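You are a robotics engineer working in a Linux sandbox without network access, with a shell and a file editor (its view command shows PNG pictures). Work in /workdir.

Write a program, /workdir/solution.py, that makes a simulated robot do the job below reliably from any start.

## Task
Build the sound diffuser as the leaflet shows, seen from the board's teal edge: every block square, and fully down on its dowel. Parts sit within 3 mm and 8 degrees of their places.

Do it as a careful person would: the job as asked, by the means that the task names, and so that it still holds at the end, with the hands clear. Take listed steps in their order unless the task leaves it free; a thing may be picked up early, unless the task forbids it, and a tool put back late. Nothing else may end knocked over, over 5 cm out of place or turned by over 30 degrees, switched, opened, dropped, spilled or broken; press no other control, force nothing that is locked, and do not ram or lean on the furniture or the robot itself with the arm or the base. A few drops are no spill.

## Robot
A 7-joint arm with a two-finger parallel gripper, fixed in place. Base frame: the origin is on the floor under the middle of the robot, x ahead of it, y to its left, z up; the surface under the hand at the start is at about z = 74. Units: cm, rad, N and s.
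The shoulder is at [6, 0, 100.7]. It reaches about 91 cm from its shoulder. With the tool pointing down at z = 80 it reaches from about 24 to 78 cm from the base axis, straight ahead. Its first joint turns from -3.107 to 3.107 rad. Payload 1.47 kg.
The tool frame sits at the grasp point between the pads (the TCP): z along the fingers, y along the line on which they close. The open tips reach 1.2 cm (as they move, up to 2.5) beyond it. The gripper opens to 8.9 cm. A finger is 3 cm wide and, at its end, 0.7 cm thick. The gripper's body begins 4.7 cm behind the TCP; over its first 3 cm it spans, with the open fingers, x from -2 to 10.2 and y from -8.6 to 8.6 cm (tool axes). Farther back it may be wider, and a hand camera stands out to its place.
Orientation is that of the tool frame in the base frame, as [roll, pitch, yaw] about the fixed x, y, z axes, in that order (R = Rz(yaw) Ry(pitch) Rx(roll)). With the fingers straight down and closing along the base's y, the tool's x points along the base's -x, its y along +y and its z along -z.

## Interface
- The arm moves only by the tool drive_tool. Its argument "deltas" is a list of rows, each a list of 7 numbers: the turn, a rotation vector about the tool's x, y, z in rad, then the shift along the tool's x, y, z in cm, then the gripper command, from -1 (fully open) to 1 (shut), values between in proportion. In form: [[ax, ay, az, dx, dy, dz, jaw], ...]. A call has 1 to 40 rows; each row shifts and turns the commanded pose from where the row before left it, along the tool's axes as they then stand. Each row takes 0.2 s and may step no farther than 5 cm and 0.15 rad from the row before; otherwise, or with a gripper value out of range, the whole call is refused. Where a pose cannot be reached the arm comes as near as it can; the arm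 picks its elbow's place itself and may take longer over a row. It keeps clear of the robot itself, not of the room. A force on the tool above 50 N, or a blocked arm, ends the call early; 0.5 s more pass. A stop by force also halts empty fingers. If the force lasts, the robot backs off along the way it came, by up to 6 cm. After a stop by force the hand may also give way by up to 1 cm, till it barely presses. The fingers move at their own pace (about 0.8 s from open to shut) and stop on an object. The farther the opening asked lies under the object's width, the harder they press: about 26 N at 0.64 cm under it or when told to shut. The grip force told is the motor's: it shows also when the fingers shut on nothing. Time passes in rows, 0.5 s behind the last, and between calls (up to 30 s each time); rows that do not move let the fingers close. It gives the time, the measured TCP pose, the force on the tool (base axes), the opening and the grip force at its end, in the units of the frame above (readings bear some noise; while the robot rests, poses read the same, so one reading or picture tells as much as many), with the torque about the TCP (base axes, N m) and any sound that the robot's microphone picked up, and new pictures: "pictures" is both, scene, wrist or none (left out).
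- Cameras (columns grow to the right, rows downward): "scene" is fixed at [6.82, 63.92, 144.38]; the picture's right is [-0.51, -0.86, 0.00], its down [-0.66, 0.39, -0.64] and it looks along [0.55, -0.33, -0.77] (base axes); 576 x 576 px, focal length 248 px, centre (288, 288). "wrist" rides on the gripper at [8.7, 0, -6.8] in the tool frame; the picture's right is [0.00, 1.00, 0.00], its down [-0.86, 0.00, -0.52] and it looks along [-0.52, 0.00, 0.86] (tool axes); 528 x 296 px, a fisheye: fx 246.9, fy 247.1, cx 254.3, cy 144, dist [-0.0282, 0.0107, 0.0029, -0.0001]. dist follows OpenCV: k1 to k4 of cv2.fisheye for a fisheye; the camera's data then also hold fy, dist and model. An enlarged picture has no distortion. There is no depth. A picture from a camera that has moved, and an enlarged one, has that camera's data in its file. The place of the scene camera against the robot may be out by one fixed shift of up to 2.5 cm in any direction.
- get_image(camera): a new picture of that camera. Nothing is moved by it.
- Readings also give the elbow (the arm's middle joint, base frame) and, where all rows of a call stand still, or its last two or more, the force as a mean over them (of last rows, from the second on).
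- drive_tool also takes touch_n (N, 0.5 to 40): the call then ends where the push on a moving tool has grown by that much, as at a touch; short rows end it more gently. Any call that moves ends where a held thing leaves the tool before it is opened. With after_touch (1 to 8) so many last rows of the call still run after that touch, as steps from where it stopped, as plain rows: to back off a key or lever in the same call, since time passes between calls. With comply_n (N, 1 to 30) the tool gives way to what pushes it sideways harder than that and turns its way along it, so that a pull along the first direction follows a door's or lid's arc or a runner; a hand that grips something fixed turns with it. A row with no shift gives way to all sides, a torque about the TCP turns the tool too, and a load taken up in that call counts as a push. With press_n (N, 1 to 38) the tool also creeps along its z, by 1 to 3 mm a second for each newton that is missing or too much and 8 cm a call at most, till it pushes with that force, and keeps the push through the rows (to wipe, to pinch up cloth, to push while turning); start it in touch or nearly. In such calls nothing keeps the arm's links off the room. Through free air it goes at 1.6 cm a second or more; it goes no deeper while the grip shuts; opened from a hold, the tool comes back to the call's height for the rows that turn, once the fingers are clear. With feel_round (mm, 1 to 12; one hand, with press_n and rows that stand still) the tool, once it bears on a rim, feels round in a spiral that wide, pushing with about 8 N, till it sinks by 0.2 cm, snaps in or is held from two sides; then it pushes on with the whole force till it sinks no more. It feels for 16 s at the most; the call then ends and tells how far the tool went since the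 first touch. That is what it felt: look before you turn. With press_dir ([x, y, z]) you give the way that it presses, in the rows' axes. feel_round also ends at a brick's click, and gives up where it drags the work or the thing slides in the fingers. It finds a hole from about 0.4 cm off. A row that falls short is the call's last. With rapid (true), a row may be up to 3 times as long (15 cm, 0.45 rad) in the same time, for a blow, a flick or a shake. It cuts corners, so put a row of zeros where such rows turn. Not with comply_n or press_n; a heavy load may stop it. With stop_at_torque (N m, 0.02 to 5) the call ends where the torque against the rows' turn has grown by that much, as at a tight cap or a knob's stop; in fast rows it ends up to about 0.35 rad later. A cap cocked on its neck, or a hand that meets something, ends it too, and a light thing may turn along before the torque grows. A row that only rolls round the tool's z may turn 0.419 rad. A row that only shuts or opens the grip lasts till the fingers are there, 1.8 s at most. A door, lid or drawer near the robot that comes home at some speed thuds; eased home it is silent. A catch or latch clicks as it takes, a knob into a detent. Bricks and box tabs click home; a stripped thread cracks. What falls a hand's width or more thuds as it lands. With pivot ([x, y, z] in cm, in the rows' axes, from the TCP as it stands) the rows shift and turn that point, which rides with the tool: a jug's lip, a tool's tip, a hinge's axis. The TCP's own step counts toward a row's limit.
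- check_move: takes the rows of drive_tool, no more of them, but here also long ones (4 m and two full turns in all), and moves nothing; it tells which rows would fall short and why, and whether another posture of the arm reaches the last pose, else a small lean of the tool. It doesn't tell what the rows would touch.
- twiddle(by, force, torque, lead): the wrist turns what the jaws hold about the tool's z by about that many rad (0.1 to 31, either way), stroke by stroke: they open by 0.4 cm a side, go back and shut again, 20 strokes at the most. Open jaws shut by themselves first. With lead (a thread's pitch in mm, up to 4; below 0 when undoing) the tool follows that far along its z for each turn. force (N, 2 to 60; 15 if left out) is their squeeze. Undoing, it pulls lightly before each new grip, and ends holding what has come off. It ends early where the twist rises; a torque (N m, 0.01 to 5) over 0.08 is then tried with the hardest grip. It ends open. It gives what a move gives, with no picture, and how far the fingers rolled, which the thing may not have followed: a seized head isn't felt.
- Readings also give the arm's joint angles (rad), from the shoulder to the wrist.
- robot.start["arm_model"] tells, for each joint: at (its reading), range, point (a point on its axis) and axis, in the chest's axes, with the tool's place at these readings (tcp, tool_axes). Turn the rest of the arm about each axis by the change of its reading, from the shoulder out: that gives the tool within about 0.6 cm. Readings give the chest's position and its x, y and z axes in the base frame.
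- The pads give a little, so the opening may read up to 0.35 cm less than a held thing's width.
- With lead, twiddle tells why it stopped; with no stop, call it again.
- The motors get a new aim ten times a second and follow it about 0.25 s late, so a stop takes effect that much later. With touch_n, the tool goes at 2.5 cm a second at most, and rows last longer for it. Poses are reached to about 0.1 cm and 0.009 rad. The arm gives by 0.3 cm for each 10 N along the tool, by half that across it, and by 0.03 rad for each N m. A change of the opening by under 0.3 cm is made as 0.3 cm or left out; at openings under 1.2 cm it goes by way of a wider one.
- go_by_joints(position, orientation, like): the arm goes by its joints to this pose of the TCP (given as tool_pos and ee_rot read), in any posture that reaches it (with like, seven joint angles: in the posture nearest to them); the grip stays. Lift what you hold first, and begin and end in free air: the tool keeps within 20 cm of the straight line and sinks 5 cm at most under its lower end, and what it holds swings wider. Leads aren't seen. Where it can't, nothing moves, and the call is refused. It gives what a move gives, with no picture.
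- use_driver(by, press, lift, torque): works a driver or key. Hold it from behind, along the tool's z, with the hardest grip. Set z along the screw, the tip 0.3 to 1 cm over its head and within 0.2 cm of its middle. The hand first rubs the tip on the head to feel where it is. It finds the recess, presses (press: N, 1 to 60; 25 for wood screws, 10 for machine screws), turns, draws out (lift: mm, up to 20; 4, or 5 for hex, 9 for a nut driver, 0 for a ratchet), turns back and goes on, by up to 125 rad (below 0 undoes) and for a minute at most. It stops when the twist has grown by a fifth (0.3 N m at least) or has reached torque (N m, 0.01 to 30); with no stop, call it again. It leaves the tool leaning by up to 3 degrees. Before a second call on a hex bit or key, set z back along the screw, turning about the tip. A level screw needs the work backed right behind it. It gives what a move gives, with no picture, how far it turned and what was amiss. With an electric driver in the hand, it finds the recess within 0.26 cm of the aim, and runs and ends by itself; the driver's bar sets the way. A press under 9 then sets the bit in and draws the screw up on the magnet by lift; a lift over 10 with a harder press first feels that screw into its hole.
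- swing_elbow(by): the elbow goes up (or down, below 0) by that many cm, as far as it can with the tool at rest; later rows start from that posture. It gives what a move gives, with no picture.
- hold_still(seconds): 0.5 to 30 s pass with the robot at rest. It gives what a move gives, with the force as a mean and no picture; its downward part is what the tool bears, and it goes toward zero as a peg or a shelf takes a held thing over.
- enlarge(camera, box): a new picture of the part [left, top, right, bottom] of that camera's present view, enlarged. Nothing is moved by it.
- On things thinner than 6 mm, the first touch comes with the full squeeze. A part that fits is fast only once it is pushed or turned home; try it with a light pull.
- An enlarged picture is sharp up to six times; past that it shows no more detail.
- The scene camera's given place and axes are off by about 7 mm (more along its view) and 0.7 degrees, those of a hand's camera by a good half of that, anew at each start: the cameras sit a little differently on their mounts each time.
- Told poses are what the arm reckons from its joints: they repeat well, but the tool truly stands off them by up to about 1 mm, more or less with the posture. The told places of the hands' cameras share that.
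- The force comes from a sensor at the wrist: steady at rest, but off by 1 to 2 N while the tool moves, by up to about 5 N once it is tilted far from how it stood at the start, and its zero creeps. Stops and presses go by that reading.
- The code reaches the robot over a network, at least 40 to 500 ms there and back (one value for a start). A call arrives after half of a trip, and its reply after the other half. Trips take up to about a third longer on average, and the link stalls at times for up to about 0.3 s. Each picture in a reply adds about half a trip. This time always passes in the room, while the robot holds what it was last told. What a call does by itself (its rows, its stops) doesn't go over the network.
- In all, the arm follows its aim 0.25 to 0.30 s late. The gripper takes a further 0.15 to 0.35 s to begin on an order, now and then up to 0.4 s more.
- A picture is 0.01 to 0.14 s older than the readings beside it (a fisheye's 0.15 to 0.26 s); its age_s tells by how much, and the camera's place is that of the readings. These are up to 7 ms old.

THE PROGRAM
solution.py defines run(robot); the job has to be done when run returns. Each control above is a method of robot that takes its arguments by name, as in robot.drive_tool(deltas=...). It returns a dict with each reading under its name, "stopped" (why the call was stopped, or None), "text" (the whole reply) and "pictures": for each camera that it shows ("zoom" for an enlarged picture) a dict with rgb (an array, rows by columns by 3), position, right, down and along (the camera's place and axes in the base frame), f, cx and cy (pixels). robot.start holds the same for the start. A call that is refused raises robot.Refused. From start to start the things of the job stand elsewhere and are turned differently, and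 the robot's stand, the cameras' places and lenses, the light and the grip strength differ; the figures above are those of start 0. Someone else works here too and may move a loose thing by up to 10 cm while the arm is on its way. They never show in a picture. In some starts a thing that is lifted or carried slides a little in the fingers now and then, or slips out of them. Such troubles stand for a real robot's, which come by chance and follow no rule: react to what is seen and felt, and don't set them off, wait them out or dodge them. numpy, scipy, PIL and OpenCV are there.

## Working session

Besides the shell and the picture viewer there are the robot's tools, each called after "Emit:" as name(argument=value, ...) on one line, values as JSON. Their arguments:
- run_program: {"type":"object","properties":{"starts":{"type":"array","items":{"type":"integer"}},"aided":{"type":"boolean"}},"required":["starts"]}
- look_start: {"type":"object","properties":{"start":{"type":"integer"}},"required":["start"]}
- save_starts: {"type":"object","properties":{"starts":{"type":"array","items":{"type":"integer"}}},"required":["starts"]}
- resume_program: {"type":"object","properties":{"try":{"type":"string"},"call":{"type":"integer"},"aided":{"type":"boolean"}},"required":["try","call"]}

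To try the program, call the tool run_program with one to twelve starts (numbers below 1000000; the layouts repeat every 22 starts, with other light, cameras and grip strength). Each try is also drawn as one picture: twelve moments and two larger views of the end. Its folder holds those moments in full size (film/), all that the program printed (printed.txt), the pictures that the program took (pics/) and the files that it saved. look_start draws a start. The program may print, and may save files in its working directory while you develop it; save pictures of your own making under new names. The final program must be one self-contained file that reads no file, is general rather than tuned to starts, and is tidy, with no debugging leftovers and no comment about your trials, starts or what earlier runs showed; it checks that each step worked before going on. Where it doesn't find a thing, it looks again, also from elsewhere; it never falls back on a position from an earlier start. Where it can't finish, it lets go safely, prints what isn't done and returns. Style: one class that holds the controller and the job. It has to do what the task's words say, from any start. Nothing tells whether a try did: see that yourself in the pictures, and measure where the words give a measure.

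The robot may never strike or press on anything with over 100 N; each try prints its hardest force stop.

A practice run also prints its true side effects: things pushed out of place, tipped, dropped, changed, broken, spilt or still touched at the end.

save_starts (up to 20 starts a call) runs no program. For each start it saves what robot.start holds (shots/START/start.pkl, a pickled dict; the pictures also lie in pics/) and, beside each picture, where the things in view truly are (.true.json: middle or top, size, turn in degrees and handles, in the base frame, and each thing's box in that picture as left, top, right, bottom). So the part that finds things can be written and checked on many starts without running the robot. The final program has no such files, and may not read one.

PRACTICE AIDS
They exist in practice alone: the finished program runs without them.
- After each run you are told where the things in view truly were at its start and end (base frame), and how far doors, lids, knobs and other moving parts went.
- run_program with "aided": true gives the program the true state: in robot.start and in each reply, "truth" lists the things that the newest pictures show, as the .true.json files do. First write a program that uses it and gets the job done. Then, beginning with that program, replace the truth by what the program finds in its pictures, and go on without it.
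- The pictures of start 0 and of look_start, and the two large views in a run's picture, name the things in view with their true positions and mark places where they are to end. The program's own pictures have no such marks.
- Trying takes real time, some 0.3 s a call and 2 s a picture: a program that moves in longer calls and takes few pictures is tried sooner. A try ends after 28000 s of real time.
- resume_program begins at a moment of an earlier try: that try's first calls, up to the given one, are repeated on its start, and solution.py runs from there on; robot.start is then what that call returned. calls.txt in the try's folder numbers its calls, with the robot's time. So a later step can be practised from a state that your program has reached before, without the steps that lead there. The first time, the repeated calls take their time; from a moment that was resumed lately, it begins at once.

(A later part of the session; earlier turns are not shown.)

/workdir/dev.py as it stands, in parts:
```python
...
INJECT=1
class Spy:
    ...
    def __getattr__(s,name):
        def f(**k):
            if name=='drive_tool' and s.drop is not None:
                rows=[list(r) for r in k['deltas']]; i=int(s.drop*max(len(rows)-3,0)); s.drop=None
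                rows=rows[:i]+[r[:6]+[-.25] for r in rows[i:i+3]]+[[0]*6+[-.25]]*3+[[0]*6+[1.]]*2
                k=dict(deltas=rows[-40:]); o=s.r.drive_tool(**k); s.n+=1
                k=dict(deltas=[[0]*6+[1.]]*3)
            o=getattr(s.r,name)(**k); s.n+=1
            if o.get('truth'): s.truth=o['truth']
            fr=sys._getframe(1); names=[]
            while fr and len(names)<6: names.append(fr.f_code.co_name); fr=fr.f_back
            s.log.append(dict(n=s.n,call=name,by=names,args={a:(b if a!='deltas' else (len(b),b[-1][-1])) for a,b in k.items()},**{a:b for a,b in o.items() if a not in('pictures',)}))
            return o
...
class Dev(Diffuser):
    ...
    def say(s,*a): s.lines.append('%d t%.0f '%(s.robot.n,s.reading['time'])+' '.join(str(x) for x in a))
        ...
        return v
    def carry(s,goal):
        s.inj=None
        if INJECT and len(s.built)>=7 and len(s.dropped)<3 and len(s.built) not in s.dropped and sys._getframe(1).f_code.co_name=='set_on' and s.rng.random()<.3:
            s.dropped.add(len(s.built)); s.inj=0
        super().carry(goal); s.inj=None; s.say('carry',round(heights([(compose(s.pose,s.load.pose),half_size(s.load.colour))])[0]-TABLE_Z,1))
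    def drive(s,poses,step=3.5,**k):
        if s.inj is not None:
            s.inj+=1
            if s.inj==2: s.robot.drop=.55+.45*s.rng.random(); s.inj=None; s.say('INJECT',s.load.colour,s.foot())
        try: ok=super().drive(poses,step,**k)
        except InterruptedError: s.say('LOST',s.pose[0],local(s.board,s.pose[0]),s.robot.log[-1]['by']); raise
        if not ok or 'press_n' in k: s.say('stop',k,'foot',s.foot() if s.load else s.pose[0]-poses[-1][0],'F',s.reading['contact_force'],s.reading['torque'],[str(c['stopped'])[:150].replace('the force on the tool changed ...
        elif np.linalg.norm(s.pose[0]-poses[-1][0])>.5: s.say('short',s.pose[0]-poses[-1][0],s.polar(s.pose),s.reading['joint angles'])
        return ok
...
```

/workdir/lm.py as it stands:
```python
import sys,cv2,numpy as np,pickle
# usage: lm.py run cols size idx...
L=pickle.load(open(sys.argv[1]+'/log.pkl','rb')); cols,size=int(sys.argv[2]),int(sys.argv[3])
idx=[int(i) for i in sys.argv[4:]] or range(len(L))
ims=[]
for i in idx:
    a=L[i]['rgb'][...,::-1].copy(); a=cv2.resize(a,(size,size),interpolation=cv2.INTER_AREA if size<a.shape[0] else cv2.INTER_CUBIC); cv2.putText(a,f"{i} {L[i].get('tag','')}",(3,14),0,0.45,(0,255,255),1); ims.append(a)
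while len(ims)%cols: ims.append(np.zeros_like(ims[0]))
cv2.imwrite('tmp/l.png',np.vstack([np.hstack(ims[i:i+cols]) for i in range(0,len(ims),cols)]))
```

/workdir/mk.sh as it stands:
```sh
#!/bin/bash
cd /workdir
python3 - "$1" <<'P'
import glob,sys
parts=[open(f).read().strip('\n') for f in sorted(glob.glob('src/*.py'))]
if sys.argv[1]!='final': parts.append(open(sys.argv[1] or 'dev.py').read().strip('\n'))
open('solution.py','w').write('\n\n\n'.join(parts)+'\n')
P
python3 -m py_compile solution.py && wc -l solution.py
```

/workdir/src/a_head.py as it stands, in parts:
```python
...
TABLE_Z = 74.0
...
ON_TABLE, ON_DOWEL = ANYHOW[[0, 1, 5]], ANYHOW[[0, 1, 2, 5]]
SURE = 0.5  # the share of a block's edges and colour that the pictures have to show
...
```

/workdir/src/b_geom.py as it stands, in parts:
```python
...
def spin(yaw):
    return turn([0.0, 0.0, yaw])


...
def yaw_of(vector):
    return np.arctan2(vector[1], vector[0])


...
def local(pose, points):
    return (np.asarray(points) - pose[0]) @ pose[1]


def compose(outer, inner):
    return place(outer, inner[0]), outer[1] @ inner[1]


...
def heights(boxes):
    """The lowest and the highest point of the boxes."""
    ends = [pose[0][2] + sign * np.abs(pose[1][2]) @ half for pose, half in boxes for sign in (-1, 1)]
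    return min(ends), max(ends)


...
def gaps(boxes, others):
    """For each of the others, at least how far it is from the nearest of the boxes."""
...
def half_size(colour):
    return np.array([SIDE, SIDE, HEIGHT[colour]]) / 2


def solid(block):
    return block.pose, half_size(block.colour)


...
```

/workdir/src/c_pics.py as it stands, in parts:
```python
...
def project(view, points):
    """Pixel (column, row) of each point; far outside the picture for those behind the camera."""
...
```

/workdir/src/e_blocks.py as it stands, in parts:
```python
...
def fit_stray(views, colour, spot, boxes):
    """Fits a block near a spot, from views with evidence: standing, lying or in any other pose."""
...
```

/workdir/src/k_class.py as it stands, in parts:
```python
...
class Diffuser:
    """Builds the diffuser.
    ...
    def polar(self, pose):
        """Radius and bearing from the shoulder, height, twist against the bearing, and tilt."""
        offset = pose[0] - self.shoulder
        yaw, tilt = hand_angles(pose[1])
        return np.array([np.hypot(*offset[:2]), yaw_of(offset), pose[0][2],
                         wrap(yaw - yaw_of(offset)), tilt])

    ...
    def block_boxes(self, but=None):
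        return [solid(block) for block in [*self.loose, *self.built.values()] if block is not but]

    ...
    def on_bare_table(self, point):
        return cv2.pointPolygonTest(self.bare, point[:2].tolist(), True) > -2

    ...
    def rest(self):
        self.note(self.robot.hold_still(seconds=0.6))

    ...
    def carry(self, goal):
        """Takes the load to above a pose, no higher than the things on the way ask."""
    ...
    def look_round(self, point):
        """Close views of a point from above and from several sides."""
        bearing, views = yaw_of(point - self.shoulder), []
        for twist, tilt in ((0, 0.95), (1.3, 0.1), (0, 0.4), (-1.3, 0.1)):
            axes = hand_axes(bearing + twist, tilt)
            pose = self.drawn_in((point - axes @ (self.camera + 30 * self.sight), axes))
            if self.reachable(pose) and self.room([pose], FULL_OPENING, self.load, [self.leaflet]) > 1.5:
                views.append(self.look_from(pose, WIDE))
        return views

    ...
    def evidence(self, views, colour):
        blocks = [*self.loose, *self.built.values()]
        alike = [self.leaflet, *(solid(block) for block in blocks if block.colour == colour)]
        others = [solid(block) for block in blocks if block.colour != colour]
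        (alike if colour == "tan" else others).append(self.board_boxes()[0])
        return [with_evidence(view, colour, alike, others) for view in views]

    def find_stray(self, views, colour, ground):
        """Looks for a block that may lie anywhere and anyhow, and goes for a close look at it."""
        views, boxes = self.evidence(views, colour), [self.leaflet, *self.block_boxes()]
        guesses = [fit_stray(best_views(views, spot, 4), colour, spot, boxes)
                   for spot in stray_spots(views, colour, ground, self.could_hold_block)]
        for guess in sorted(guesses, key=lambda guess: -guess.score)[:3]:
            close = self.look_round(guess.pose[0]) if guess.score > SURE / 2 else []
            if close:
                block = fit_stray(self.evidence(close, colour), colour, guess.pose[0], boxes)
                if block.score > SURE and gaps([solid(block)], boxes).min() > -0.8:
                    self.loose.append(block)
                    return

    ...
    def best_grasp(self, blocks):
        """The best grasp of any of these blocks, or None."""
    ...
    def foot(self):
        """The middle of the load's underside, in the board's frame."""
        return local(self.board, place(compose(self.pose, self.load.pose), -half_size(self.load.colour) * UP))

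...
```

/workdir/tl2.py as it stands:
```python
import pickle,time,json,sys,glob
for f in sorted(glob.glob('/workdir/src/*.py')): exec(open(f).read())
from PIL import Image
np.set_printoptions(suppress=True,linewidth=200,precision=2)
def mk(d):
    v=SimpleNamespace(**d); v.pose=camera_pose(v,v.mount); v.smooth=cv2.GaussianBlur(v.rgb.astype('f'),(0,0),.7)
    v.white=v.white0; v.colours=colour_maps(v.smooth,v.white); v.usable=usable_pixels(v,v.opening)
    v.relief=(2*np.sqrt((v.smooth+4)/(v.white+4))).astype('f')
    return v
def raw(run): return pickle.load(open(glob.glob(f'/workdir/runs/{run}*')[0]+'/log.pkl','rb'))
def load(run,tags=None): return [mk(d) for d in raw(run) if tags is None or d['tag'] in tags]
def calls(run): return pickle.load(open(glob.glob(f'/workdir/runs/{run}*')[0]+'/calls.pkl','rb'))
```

Emit:
run_program(starts=[3,4,6,7])

```text
start 3: the program ran to its end; ended at 2541 s after 1209 calls; force stops 0; side effects: none; picture: runs/016_start3/film.png
truly, at the start (base frame, cm): medium diffuser block middle [54.1, 19.6, 77.8], turned -81.0 degrees; short diffuser block middle [71.8, 22.0, 75.3], turned -34.0 degrees; tall diffuser block middle [70.8, 32.9, 79.1], turned 56.0 degrees; low diffuser block middle [40.5, -5.3, 76.5], turned -174.0 degrees; medium diffuser block middle [45.9, 41.8, 77.8], turned 148.0 degrees; low diffuser block middle [38.5, -12.1, 76.5], turned 171.0 degrees; tall diffuser block middle [68.7, -22.5, 79.1], turned -49.0 degrees; medium diffuser block middle [37.3, -44.5, 77.8], turned 73.0 degrees; short diffuser block middle [49.3, -29.1, 75.3], turned 139.0 degrees; medium diffuser block middle [43.7, 29.3, 77.8], turned 90.0 degrees; low diffuser block middle [51.0, -37.0, 76.5], turned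 132.0 degrees; short diffuser block middle [69.9, 5.5, 75.3], turned 9.0 degrees; tall diffuser block middle [71.2, -3.5, 79.1], turned 4.0 degrees; tall diffuser block middle [42.3, 21.6, 79.1], turned 152.0 degrees; low diffuser block middle [59.4, 25.6, 76.5], turned 2.0 degrees; short diffuser block middle [60.2, 35.2, 75.3], turned 58.0 degrees
truly, at the end (base frame, cm): medium diffuser block middle [72.1, 13.7, 76.0], turned 75.0 degrees; short diffuser block middle [58.2, -7.4, 76.8], turned 180.0 degrees; tall diffuser block middle [70.8, 32.9, 79.1], turned 56.0 degrees; low diffuser block middle [49.9, -7.3, 78.0], turned -180.0 degrees; medium diffuser block middle [62.3, 9.2, 79.3], turned 90.0 degrees; low diffuser block middle [49.9, 5.1, 78.0], turned -90.0 degrees; tall diffuser block middle [68.7, -22.5, 79.1], turned -49.0 degrees; medium diffuser block middle [62.3, -7.4, 79.3], turned -180.0 degrees; short diffuser block middle [62.3, 5.1, 76.8], turned 180.0 degrees; medium diffuser block middle [58.2, -3.2, 79.3], turned 0.0 degrees; low diffuser block middle [58.2, 9.2, 78.0], turned 180.0 degrees; short diffuser block middle [49.9, 1.0, 76.8], turned 0.0 degrees; tall diffuser block middle [71.2, -3.5, 79.1], turned 4.0 degrees; tall diffuser block middle [42.3, 21.6, 79.1], turned 152.0 degrees; low diffuser block middle [54.0, 0.9, 78.0], turned 0.0 degrees; short diffuser block middle [54.0, -3.2, 76.8], turned 0.0 degrees
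Looking again: a block is not where it was.
Looking again: a block slipped out of the fingers.
Looking again: a block slipped out of the fingers.
Looking again: a block slipped out of the fingers.
Looking again: a brown block can't be found.
Looking again: a brown block can't be found.
Looking again: a brown block can't be found.
Looking again: a brown block can't be found.
Looking again: a brown block can't be found.
Looking again: a brown block can't be found.
Looking again: a brown block can't be found.
Not finished: a brown block can't be found. Blocks still to be set: brown, tan, tan, tan, tan.
built 12 calls 1209 pics 301 t 2541.2

start 4: the program ran to its end; ended at 1502 s after 803 calls; force stops 0; side effects: none; picture: runs/016_start4/film.png
truly, at the start (base frame, cm): medium diffuser block middle [3.6, 49.7, 77.8], turned -12.0 degrees; short diffuser block middle [6.4, 60.2, 75.3], turned 25.0 degrees; tall diffuser block middle [25.1, 31.2, 79.1], turned 91.0 degrees; low diffuser block middle [60.3, 21.6, 76.5], turned 180.0 degrees; medium diffuser block middle [30.7, 48.6, 77.8], turned -41.0 degrees; low diffuser block middle [59.1, 12.3, 76.5], turned 110.0 degrees; tall diffuser block middle [55.3, 3.7, 79.1], turned -14.0 degrees; medium diffuser block middle [71.6, 16.4, 77.8], turned -46.0 degrees; short diffuser block middle [78.3, 7.9, 75.3], turned 87.0 degrees; medium diffuser block middle [18.4, 46.3, 77.8], turned 57.0 degrees; low diffuser block middle [33.8, 21.2, 76.5], turned 177.0 degrees; short diffuser block middle [23.9, 55.5, 75.3], turned 99.0 degrees; tall diffuser block middle [79.3, 18.2, 79.1], turned -87.0 degrees; tall diffuser block middle [14.0, 57.3, 79.1], turned 30.0 degrees; low diffuser block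 middle [40.5, 60.6, 76.5], turned 74.0 degrees; short diffuser block middle [10.7, 41.7, 75.3], turned 77.0 degrees
truly, at the end (base frame, cm): medium diffuser block middle [52.7, 35.4, 79.3], turned -135.0 degrees; short diffuser block middle [43.9, 32.5, 76.8], turned -45.0 degrees; tall diffuser block middle [41.0, 41.3, 80.6], turned 45.0 degrees; low diffuser block middle [41.0, 35.4, 78.0], turned -135.0 degrees; medium diffuser block middle [46.8, 35.4, 79.3], turned -46.0 degrees; low diffuser block middle [49.8, 38.4, 78.0], turned 135.0 degrees; tall diffuser block middle [46.9, 41.3, 80.6], turned 45.0 degrees; medium diffuser block middle [38.0, 38.4, 79.3], turned -45.0 degrees; short diffuser block middle [38.1, 32.5, 76.8], turned 135.0 degrees; medium diffuser block middle [41.0, 47.1, 79.3], turned 45.0 degrees; low diffuser block middle [35.1, 35.4, 78.0], turned -135.0 degrees; short diffuser block middle [49.8, 32.5, 76.8], turned 135.0 degrees; tall diffuser block middle [32.2, 38.3, 80.6], turned -45.0 degrees; tall diffuser block middle [46.9, 29.5, 80.6], turned -45.0 degrees; low diffuser block middle [38.0, 44.2, 78.0], turned 45.0 degrees; short diffuser block middle [43.9, 44.2, 76.8], turned 45.0 degrees
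Looking again: a block slipped out of the fingers.
Looking again: a block slipped out of the fingers.
Looking again: a block slipped out of the fingers.
The diffuser is built.
built 17 calls 803 pics 162 t 1501.4

start 6: the program ran to its end; ended at 1536 s after 883 calls; force stops 0; side effects: none; picture: runs/016_start6/film.png
truly, at the start (base frame, cm): medium diffuser block middle [18.6, 40.7, 77.8], turned 66.0 degrees; short diffuser block middle [39.1, 57.4, 75.3], turned -130.0 degrees; tall diffuser block middle [53.1, 48.7, 79.1], turned 68.0 degrees; low diffuser block middle [64.8, -6.7, 76.5], turned -121.0 degrees; medium diffuser block middle [35.2, 49.4, 77.8], turned -26.0 degrees; low diffuser block middle [81.4, -1.8, 76.5], turned -152.0 degrees; tall diffuser block middle [49.4, 11.9, 79.1], turned 73.0 degrees; medium diffuser block middle [63.2, 8.8, 77.8], turned 130.0 degrees; short diffuser block middle [88.3, 10.5, 75.3], turned 114.0 degrees; medium diffuser block middle [40.0, 67.4, 77.8], turned 72.0 degrees; low diffuser block middle [89.9, 1.6, 76.5], turned 157.0 degrees; short diffuser block middle [30.7, 32.2, 75.3], turned 52.0 degrees; tall diffuser block middle [40.7, 19.3, 79.1], turned 173.0 degrees; tall diffuser block middle [12.8, 49.3, 79.1], turned 170.0 degrees; low diffuser block middle [45.6, 45.4, 76.5], turned 88.0 degrees; short diffuser block middle [28.6, 43.3, 75.3], turned 65.0 degrees
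truly, at the end (base frame, cm): medium diffuser block middle [55.2, 40.0, 79.3], turned 45.0 degrees; short diffuser block middle [64.0, 25.4, 76.8], turned -135.0 degrees; tall diffuser block middle [55.2, 34.1, 80.6], turned 45.0 degrees; low diffuser block middle [64.0, 31.2, 78.0], turned -45.0 degrees; medium diffuser block middle [61.1, 28.3, 79.3], turned -136.0 degrees; low diffuser block middle [49.4, 28.3, 78.0], turned -135.0 degrees; tall diffuser block middle [61.1, 22.4, 80.6], turned 135.0 degrees; medium diffuser block middle [67.0, 28.3, 79.3], turned -135.0 degrees; short diffuser block middle [52.3, 25.3, 76.8], turned 45.0 degrees; medium diffuser block middle [52.3, 31.2, 79.3], turned 45.0 degrees; low diffuser block middle [58.1, 19.5, 78.0], turned 45.0 degrees; short diffuser block middle [58.1, 37.1, 76.8], turned 45.0 degrees; tall diffuser block middle [46.4, 31.2, 80.6], turned -135.0 degrees; tall diffuser block middle [61.1, 34.1, 80.6], turned 135.0 degrees; low diffuser block middle [55.2, 28.3, 78.0], turned -45.0 degrees; short diffuser block middle [58.1, 25.3, 76.8], turned -45.0 degrees
Looking again: a block is not where it was.
Looking again: a block slipped out of the fingers.
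Looking again: a block slipped out of the fingers.
Looking again: a block slipped out of the fingers.
The diffuser is built.
built 17 calls 883 pics 186 t 1536.2

start 7: the program ran to its end; ended at 1109 s after 634 calls; force stops 0; side effects: none; picture: runs/016_start7/film.png
truly, at the start (base frame, cm): medium diffuser block middle [37.2, 42.6, 77.8], turned -60.0 degrees; short diffuser block middle [69.8, 37.3, 75.3], turned -115.0 degrees; tall diffuser block middle [61.9, 27.2, 79.1], turned 84.0 degrees; low diffuser block middle [68.9, -23.7, 76.5], turned -105.0 degrees; medium diffuser block middle [33.4, 21.3, 77.8], turned 129.0 degrees; low diffuser block middle [49.5, -23.8, 76.5], turned 166.0 degrees; tall diffuser block middle [37.4, -24.9, 79.1], turned -45.0 degrees; medium diffuser block middle [36.5, 1.1, 77.8], turned 160.0 degrees; short diffuser block middle [35.4, -32.7, 75.3], turned -175.0 degrees; medium diffuser block middle [59.4, 40.1, 77.8], turned -43.0 degrees; low diffuser block middle [52.0, -32.7, 76.5], turned -72.0 degrees; short diffuser block middle [35.2, 34.9, 75.3], turned -25.0 degrees; tall diffuser block middle [58.8, -17.0, 79.1], turned 32.0 degrees; tall diffuser block middle [73.3, 44.6, 79.1], turned -62.0 degrees; low diffuser block middle [47.7, 44.6, 76.5], turned -71.0 degrees; short diffuser block middle [49.5, 28.7, 75.3], turned 24.0 degrees
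truly, at the end (base frame, cm): medium diffuser block middle [53.1, 1.8, 79.3], turned -90.0 degrees; short diffuser block middle [44.8, 6.0, 76.8], turned -90.0 degrees; tall diffuser block middle [53.1, 10.1, 80.6], turned 90.0 degrees; low diffuser block middle [57.3, 1.8, 78.0], turned -90.0 degrees; medium diffuser block middle [49.0, 10.1, 79.3], turned -90.0 degrees; low diffuser block middle [53.2, 14.3, 78.0], turned 180.0 degrees; tall diffuser block middle [57.3, 5.9, 80.6], turned 0.0 degrees; medium diffuser block middle [57.2, -2.3, 79.3], turned -180.0 degrees; short diffuser block middle [49.0, 1.9, 76.8], turned -90.0 degrees; medium diffuser block middle [57.3, 14.2, 79.3], turned -90.0 degrees; low diffuser block middle [44.9, 10.2, 78.0], turned 0.0 degrees; short diffuser block middle [53.1, -2.3, 76.8], turned -90.0 degrees; tall diffuser block middle [48.9, -2.3, 80.6], turned 90.0 degrees; tall diffuser block middle [44.9, 14.3, 80.6], turned -90.0 degrees; low diffuser block middle [49.0, 6.0, 78.0], turned -90.0 degrees; short diffuser block middle [57.3, 10.1, 76.8], turned 0.0 degrees
Looking again: a block slipped out of the fingers.
The diffuser is built.
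built 17 calls 634 pics 117 t 1108.9
```

```bash
cd /workdir && export OMP_NUM_THREADS=1; ./tr.sh 016 | grep -v "unfold\|stop {'touch_n': 5}\|measure_load" | cut -c1-150; python3 - <<'P'
from tl2 import *
L=raw('016_start3')
print([(i,d['n'],d['tag'][-8:]) for i,d in enumerate(L) if 140<i<185])
P
```

```text
== 016_start3
185 t356 find_stray blue blue [71.4 10.7 75.3] z[0. 0. 1.] sc0.99 flat 27s 
375 t740 stop {'press_n': 10} foot [8.27 -6.22 0.31] F [-0.1, 0.1, -1.0] [-0.03, -0.03, 0.01] [] 
389 t767 INJECT brown [-18.6 -2.1 7.71] 
391 t773 LOST [62.47 9.22 91.2] [-8.29 6.37 15.72] ['drive', 'drive', 'move', 'carry', 'carry', 'set_on'] 
445 t896 short [0.35 0.16 -0.37] [64.99 1.67 98.43 0. 0.95] [1.105, 0.328, 0.459, 1.901, -1.841, -0.019, 1.653] 
458 t918 find_stray brown None 75s 
458 t918 survey 16 ['brown'] [] 
514 t1033 INJECT brown [45.39 -18.78 11.84] 
516 t1038 LOST [37.16 -44.49 95.3] [45.44 -18.8 19.83] ['drive', 'drive', 'move', 'carry', 'carry', 'set_on'] 
570 t1144 find_stray brown brown [36. -45. 77.8] z[0. 0. 1.] sc0.90 flat 52s 
605 t1233 find_stray brown None 70s 
605 t1233 survey 16 ['brown'] [] 
662 t1354 INJECT brown [-28.28 -12.33 11.75] 
664 t1359 LOST [43.76 29.22 95.27] [-28.29 -12.34 19.75] ['drive', 'drive', 'move', 'carry', 'carry', 'set_on'] 
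713 t1459 find_stray brown brown [44.1 28.9 77.8] z[0. 0. 1.] sc0.92 flat 42s 
745 t1541 find_stray brown None 62s 
745 t1541 survey 16 ['brown'] [] 
848 t1757 find_stray brown None 69s 
848 t1757 survey 16 ['brown'] [] 
918 t1907 find_stray brown None 60s 
918 t1907 survey 16 ['brown'] [] 
987 t2056 find_stray brown None 60s 
987 t2056 survey 16 ['brown'] [] 
1059 t2214 find_stray brown None 65s 
1059 t2214 survey 16 ['brown'] [] 
1127 t2361 find_stray brown None 60s 
1127 t2361 survey 16 ['brown'] [] 
1196 t2509 find_stray brown None 61s 
1196 t2509 survey 16 ['brown'] [] 
== 016_start4
298 t550 INJECT red [21.99 -13.36 4.82] 
300 t556 LOST [44.69 25. 85.94] [9.92 -6.76 10.47] ['drive', 'drive', 'move', 'carry', 'carry', 'set_on'] 
335 t614 find_stray red red [51.7 19.9 76.] z[0.82 -0.58 0.] sc0.99 flat 20s 
349 t644 choose 2 red [51.7 19.9 76.] z[0.82 -0.58 0.] sc0.99 flat [49.89 0.41 77.39 -1.03 0.] o6.2 c23 1s 
352 t649 approach False red [51.7 19.9 76.] z[0.82 -0.57 0.] sc0.99 flat [-0.02 0.29] 
353 t650 choose 1 red [51.7 19.9 76.] z[0.82 -0.57 0.] sc0.99 flat [50.23 0.4 77.82 -1.01 -0.52] o6.2 c13 1s 
407 t751 INJECT brown [-36.5 -18.64 11.13] 
409 t758 LOST [29.29 50.79 94.68] [-19.22 0.42 19.2] ['drive', 'drive', 'move', 'carry', 'carry', 'set_on'] 
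449 t831 find_stray brown brown [26.4 51.3 77.8] z[0. 0. 1.] sc0.95 flat 28s 
497 t927 INJECT brown [35.12 6.2 7.69] 
499 t933 LOST [59.58 30.25 91.1] [16.74 7.54 15.64] ['drive', 'drive', 'move', 'carry', 'carry', 'set_on'] 
539 t1003 find_stray brown brown [58.8 15.3 76.] z[0.28 0.96 0.] sc0.98 flat 26s 
606 t1135 choose 2 brown [58.8 15.3 76.] z[0.28 0.96 0.] sc0.98 flat [54.99 0.28 77.39 1. 0.] o6.2 c23 0s 
609 t1140 approach False brown [58.8 15.3 76.] z[-0.29 -0.96 -0.] sc0.98 flat [0.76 0.23] 
610 t1142 choose 2 brown [58.8 15.3 76.] z[-0.29 -0.96 -0.] sc0.98 flat [55.02 0.28 77.39 1. 0.] o6.2 c23 1s 
618 t1156 free_spot brown [62.4 20.7 76.] z[-0.94 -0.34 0.] sc0.00 flat 1s 
627 t1173 choose 1 brown [62.4 20.7 76.] z[-0.94 -0.34 0.] sc0.00 flat [58.92 0.35 77.49 0. 1.05] o6.2 c14 1s 
== 016_start6
112 t179 short [0.05 0.01 0.63] [63.26 0.41 78.41 0.37 0.] [0.274, 0.77, 0.183, 1.48, -0.164, 0.906, -0.279] 
163 t263 find_stray blue blue [27.1 50.9 75.3] z[0. 0. 1.] sc1.00 flat 25s 
197 t333 stop {'touch_n': 10} foot [4.16 -1.97 0.32] F [-0.2, 0.2, 0.4] [-0.03, 0.02, -0.01] ['stopped in row 11: touch; the commanded pose now lies o
198 t334 stop {'press_n': 12, 'comply_n': 2} foot [4.17 -1.96 0.28] F [-1.4, -0.9, 10.2] [-0.04, 0.27, -0.04] [] 
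387 t667 INJECT red [37.13 -11.8 8.39] 
389 t673 LOST [63. 14.53 89.39] [15.22 -6.32 13.9] ['drive', 'drive', 'move', 'carry', 'carry', 'set_on'] 
427 t733 find_stray red red [84.6 9.4 76.] z[-0.83 -0.55 0.] sc0.98 flat 23s 
441 t762 choose 2 red [84.6 9.4 76.] z[-0.83 -0.55 0.] sc0.98 flat [78.65 0.12 77.8 0.47 0.45] o6.2 c25 0s 
449 t779 free_spot red [74.6 0.7 76.] z[-1. -0.01 -0.] sc0.00 flat 2s 
458 t795 choose 2 red [74.6 0.7 76.] z[-1. -0.01 -0.] sc0.00 flat [68.6 0.01 77.39 0. -0.] o6.2 c173 0s 
461 t799 approach False red [74.7 0.7 76.] z[1. 0.01 0.] sc0.00 flat [-0.05 -0.31] 
462 t800 choose 2 red [74.7 0.7 76.] z[1. 0.01 0.] sc0.00 flat [68.66 0.01 77.39 0. -0.] o6.2 c173 0s 
470 t813 free_spot red [28.6 33. 76.] z[0.56 0.83 -0.] sc0.00 flat 3s 
480 t842 choose 1 red [28.6 33. 76.] z[0.56 0.83 -0.] sc0.00 flat [40.67 0.97 77.82 0. -0.52] o6.2 c14 1s 
529 t930 INJECT brown [-29.17 -1.29 10.53] 
531 t936 LOST [50.44 43.18 93.86] [-13.9 5.03 18.41] ['drive', 'drive', 'move', 'carry', 'carry', 'set_on'] 
571 t1002 find_stray brown brown [49.8 45.9 77.8] z[0. 0. 1.] sc0.89 flat 26s 
621 t1093 INJECT brown [19.38 -10.26 7.6] 
623 t1099 LOST [66.61 22.31 91.33] [12.3 1.79 15.85] ['drive', 'drive', 'move', 'carry', 'carry', 'set_on'] 
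663 t1162 find_stray brown brown [65.9 19.4 77.8] z[0. 0. 1.] sc0.95 flat 30s 
703 t1231 short [-0.09 -0.07 -0.91] [67.12 0.44 88.75 0.35 0.] [0.372, 0.799, 0.106, 1.108, -0.075, 1.236, -0.321] 
793 t1388 short [0.03 0.04 0.66] [64.78 0.55 86.07 0.23 0.] [0.463, 0.719, 0.136, 1.328, -0.103, 1.1, -0.173] 
796 t1393 short [-0.04 -0.08 -0.9] [64.7 0.55 88.76 0.23 0.] [0.461, 0.688, 0.138, 1.302, -0.099, 1.157, -0.176] 
815 t1427 short [0.01 0.08 0.64] [59.94 0.61 86.04 0.18 -0.] [0.478, 0.545, 0.157, 1.616, -0.099, 0.991, -0.113] 
== 016_start7
155 t263 short [-0.57 -0.49 0.35] [51.79 0.65 90. -0. 0.68] [0.744, 0.04, 0.03, 2.534, 0.62, -0.136, -0.522] 
321 t570 INJECT brown [-15.26 -17.82 7.59] 
323 t577 LOST [53.38 16.64 91.13] [-10.61 2.31 15.73] ['drive', 'drive', 'move', 'carry', 'carry', 'set_on'] 
358 t634 find_stray brown brown [38. 32. 76.] z[0.38 -0.92 0.] sc0.95 flat 21s 
446 t791 choose 2 brown [38. 32. 76.] z[0.38 -0.92 0.] sc0.95 flat [45.27 0.79 77.39 1.18 0.] o6.2 c23 1s 
449 t797 approach False brown [38. 32. 76.] z[-0.38 0.92 -0.] sc0.95 flat [-0.05 -0.22] 
450 t798 choose 1 brown [38. 32. 76.] z[-0.38 0.92 -0.] sc0.95 flat [45.51 0.8 77.82 1.17 -0.52] o6.2 c14 1s 
632 t1103 inspect True (1, 3) [0.36 -0.59 2.89] 0.6 0.73 0.73 
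[(141, 659, 'approach'), (142, 669, 'survey'), (143, 672, 'survey'), (144, 675, 'survey'), (145, 678, 'survey'), (146, 681, 'survey'), (147, 684, 'survey'), (148, 687, 'survey'), (149, 690, 'survey'), (150, 693, 'nd_stray'), (151, 696, 'nd_stray'), (152, 701, 'nd_stray'), (153, 704, 'nd_stray'), (154, 707, 'nd_stray'), (155, 710, 'nd_stray'), (156, 713, 'nd_stray'), (157, 716, 'nd_stray'), (158, 721, 'nd_stray'), (159, 724, 'nd_stray'), (160, 727, 'nd_stray'), (161, 730, 'nd_stray'), (162, 733, 'nd_stray'), (163, 736, 'nd_stray'), (164, 739, 'nd_stray'), (165, 742, 'nd_stray'), (166, 745, 'nd_stray'), (167, 748, 'd_review'), (168, 753, 'd_review'), (169, 756, 'd_review'), (170, 759, 'approach'), (171, 762, 'approach'), (172, 769, 'set_on'), (173, 787, 'set_on'), (174, 792, 'survey'), (175, 795, 'survey'), (176, 798, 'survey'), (177, 801, 'survey'), (178, 804, 'survey'), (179, 807, 'survey'), (180, 810, 'survey'), (181, 813, 'survey'), (182, 816, 'nd_stray'), (183, 819, 'nd_stray'), (184, 824, 'nd_stray')]
```

```bash
cd /workdir && export OMP_NUM_THREADS=1; python3 - <<'P'
from tl2 import *
L=raw('016_start3')
ix=[i for i,d in enumerate(L) if 391<d['n']<472]
print([(i,L[i]['n'],L[i]['tag'][-8:]) for i in ix])
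S=[i for i in ix if L[i]['tag']=='survey']
ims=[]
for i in S[:4]:
    v=mk(L[i]); im=v.rgb[...,::-1].copy(); p=project(v,np.array([72.1,13.7,76.])).astype(int); cv2.circle(im,tuple(p),22,(0,255,0),1); ims.append(im)
cv2.imwrite('tmp/a.png',np.vstack([np.hstack(ims[:2]),np.hstack(ims[2:])]))
print(L[S[0]]['leaflet'], local(L[S[0]]['leaflet'][0],[72.1,13.7,76.]))
import os; os.system('python3 lm.py runs/016_start3 6 220 '+' '.join(str(i) for i in ix if 'stray' in L[i]['tag']))
P
```

```text
[(78, 396, 'survey'), (79, 399, 'survey'), (80, 402, 'survey'), (81, 405, 'survey'), (82, 408, 'survey'), (83, 411, 'survey'), (84, 414, 'survey'), (85, 417, 'survey'), (86, 420, 'nd_stray'), (87, 425, 'nd_stray'), (88, 428, 'nd_stray'), (89, 431, 'nd_stray'), (90, 434, 'nd_stray'), (91, 437, 'nd_stray'), (92, 440, 'nd_stray'), (93, 443, 'nd_stray'), (94, 447, 'nd_stray'), (95, 452, 'nd_stray'), (96, 455, 'nd_stray'), (97, 458, 'nd_stray'), (98, 461, 'd_review'), (99, 464, 'd_review'), (100, 467, 'd_review'), (101, 470, 'approach')]
((array([93.09, -6.46, 83.33]), array([[ 0.11,  0.5 , -0.86],
       [-0.99,  0.05, -0.09],
       [-0.  ,  0.86,  0.5 ]])), array([21.74, 15.75,  9.45])) [-22.28 -15.74  12.51]
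```

View /workdir/tmp/a.png

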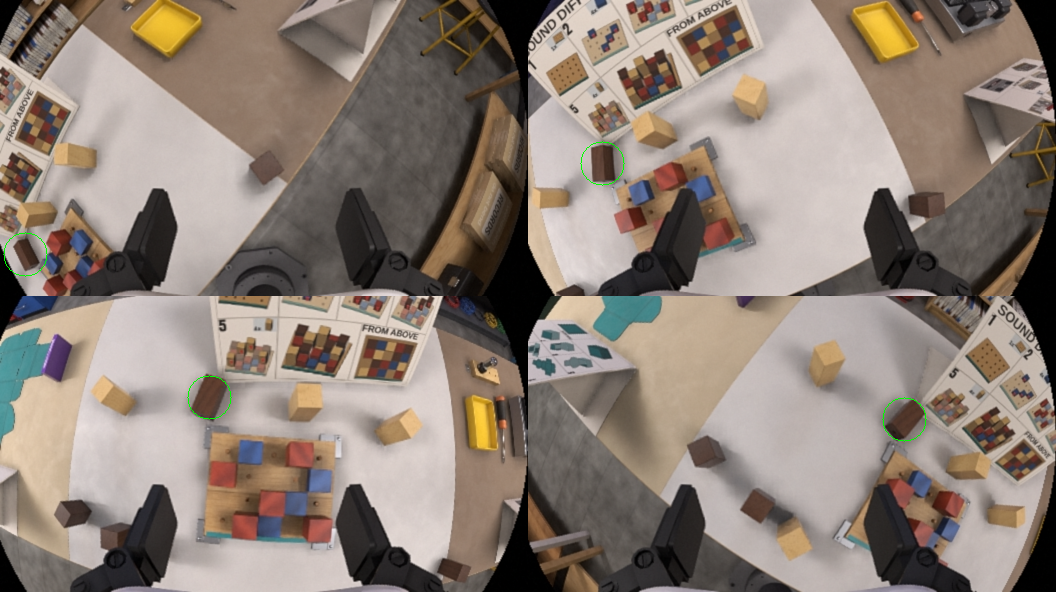

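View /workdir/tmp/l.png

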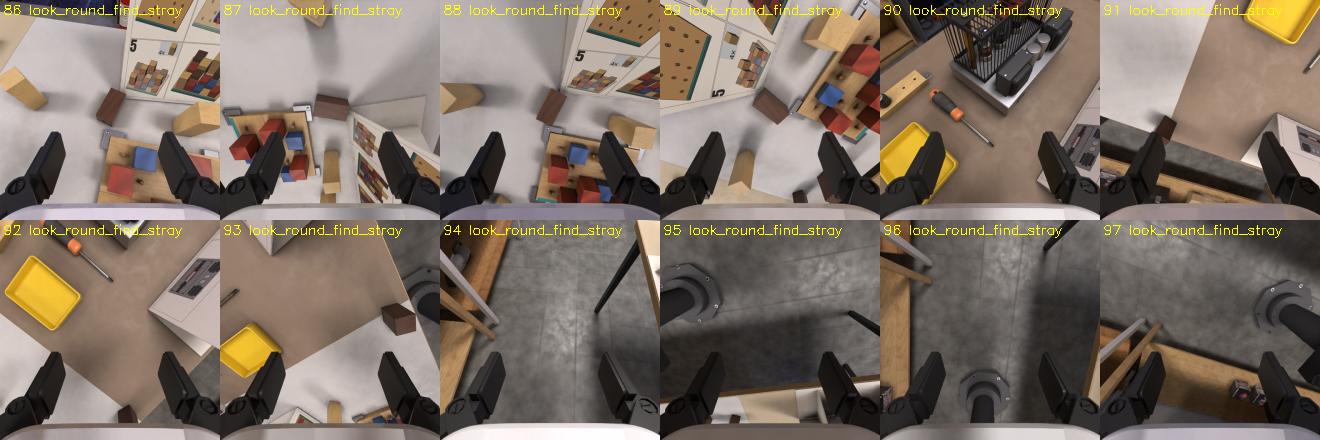

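```bash
cd /workdir && export OMP_NUM_THREADS=1; cat > t_f.py <<'P'
from tl2 import *
import sys
def job(d):
    j=Diffuser.__new__(Diffuser)
    j.loose=d['loose']; j.built=d['built']; j.plan=d['plan']; j.board=d['board']; j.leaflet=d['leaflet']; j.load=None; j.vain=[]; j.reserved=[]; j.shoulder=np.array([6,0,100.7]); j.opening=8.9; j.pose=d['hand']
    return j
def desc(b): return '%s %s z%s sc%.2f %s'%(b.colour,b.pose[0].round(1),b.pose[1][:,2].round(2),getattr(b,'score',0),'flat' if np.array_equal(b.free,ON_TABLE) else 'free')
if __name__=='__main__':
    L=raw('016_start3'); j=job(L[86]); V=[mk(L[i]) for i in range(86,90)]
    boxes=[j.leaflet,*j.block_boxes()]
    b=fit_stray(j.evidence(V,'brown'),'brown',np.array([72.1,13.7,76.]),boxes); print(desc(b),gaps([solid(b)],boxes)[:1])
    j.loose.append(b); g=j.best_grasp([b]); print(g and (j.polar(g.pose),g.cost,len(g.blockers)))
P
python3 t_f.py; cat src/f_leaf.py | sed -n 55,75p
```

```text
brown [72.1 13.7 76. ] z[ 0.97 -0.26  0.  ] sc0.97 flat [-1.17]
(array([67.02,  0.21, 77.8 , -0.47,  0.45]), np.float64(24.957837161338745), 0)
    if red - green > 0.3 and red - green > 3 * (green - blue):
        return "red"
    level = green - max(other[1] for other in shades)
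    return "tan" if level > -0.15 else "brown" if level < -0.62 else None


def meeting_point(eyes, directions):
    """The point nearest to all of these lines."""
    across = np.eye(3) - directions[:, :, None] * directions[:, None]
    return np.linalg.solve(across.sum(0), np.einsum("nij,nj->i", across, eyes))


def leaflet_box(panels):
    """A box round the leaflet and its prop, from readings of its picture at two or more places."""
    eyes = np.array([panel.eye for panel in panels])
    corners = np.array([meeting_point(eyes, np.array([panel.corners[k] for panel in panels]))
                        for k in range(4)])
    right = (corners[1] + corners[2] - corners[0] - corners[3]) * [1, 1, 0] / 2
    out = unit(np.cross(right, corners[0] + corners[1] - corners[2] - corners[3]))
    sheet = corners.mean(0), np.column_stack([unit(right), np.cross(out, unit(right)), out])
    return boxed(sheet, *LEAFLET_EXTENT * np.linalg.norm(right))
```

```bash
cd /workdir && cat > ed.py <<'P'
def sub(p,a,b):
    s=open(p).read(); assert s.count(a)==1,(p,a,s.count(a)); open(p,'w').write(s.replace(a,b))
P
python3 - <<'P'
from ed import sub
sub('src/k_class.py','if block.score > SURE and gaps([solid(block)], boxes).min() > -0.8:','if block.score > SURE and gaps([solid(block)], self.block_boxes()).min() > -0.8:')
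sub('src/k_class.py','''        bearing, views = yaw_of(point - self.shoulder), []
''','''        bearing, views = yaw_of(point - self.shoulder), []
        lens = self.camera + (30 if self.on_bare_table(point) else 40) * self.sight
''')
sub('src/k_class.py','point - axes @ (self.camera + 30 * self.sight), axes','point - axes @ lens, axes')
s=open('dev.py').read()
a=s.index('    def carry(s,goal):'); b=s.index("        try: ok=super().drive")
s=s[:a]+'''    def carry(s,goal):
        if INJECT and len(s.built)>=6 and len(s.dropped)<3 and len(s.built) not in s.dropped and sys._getframe(1).f_code.co_name=='set_on' and s.rng.random()<.3:
            s.dropped.add(len(s.built))
            back=(s.pose[0]-goal[0])*[1,1,0]; f=s.rng.random()*10/np.linalg.norm(back)
            goal=(goal[0]+f*back,spin(s.rng.normal()*.2)@goal[1]); super().carry(goal); s.say('INJECT',s.load.colour,s.foot())
            s.robot.drive_tool(deltas=[[0]*6+[-.25]]*6); s.robot.drive_tool(deltas=[[0]*6+[1.]]*6); s.rest()
        super().carry(goal); s.say('carry',round(heights([(compose(s.pose,s.load.pose),half_size(s.load.colour))])[0]-TABLE_Z,1))
    def drive(s,poses,step=3.5,**k):
'''+s[b:]
a=s.index("            if name=='drive_tool' and s.drop"); b=s.index("            o=getattr(s.r,name)")
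s=s[:a]+s[b:]
open('dev.py','w').write(s)
P
./mk.sh
```

```text
1522 solution.py
```

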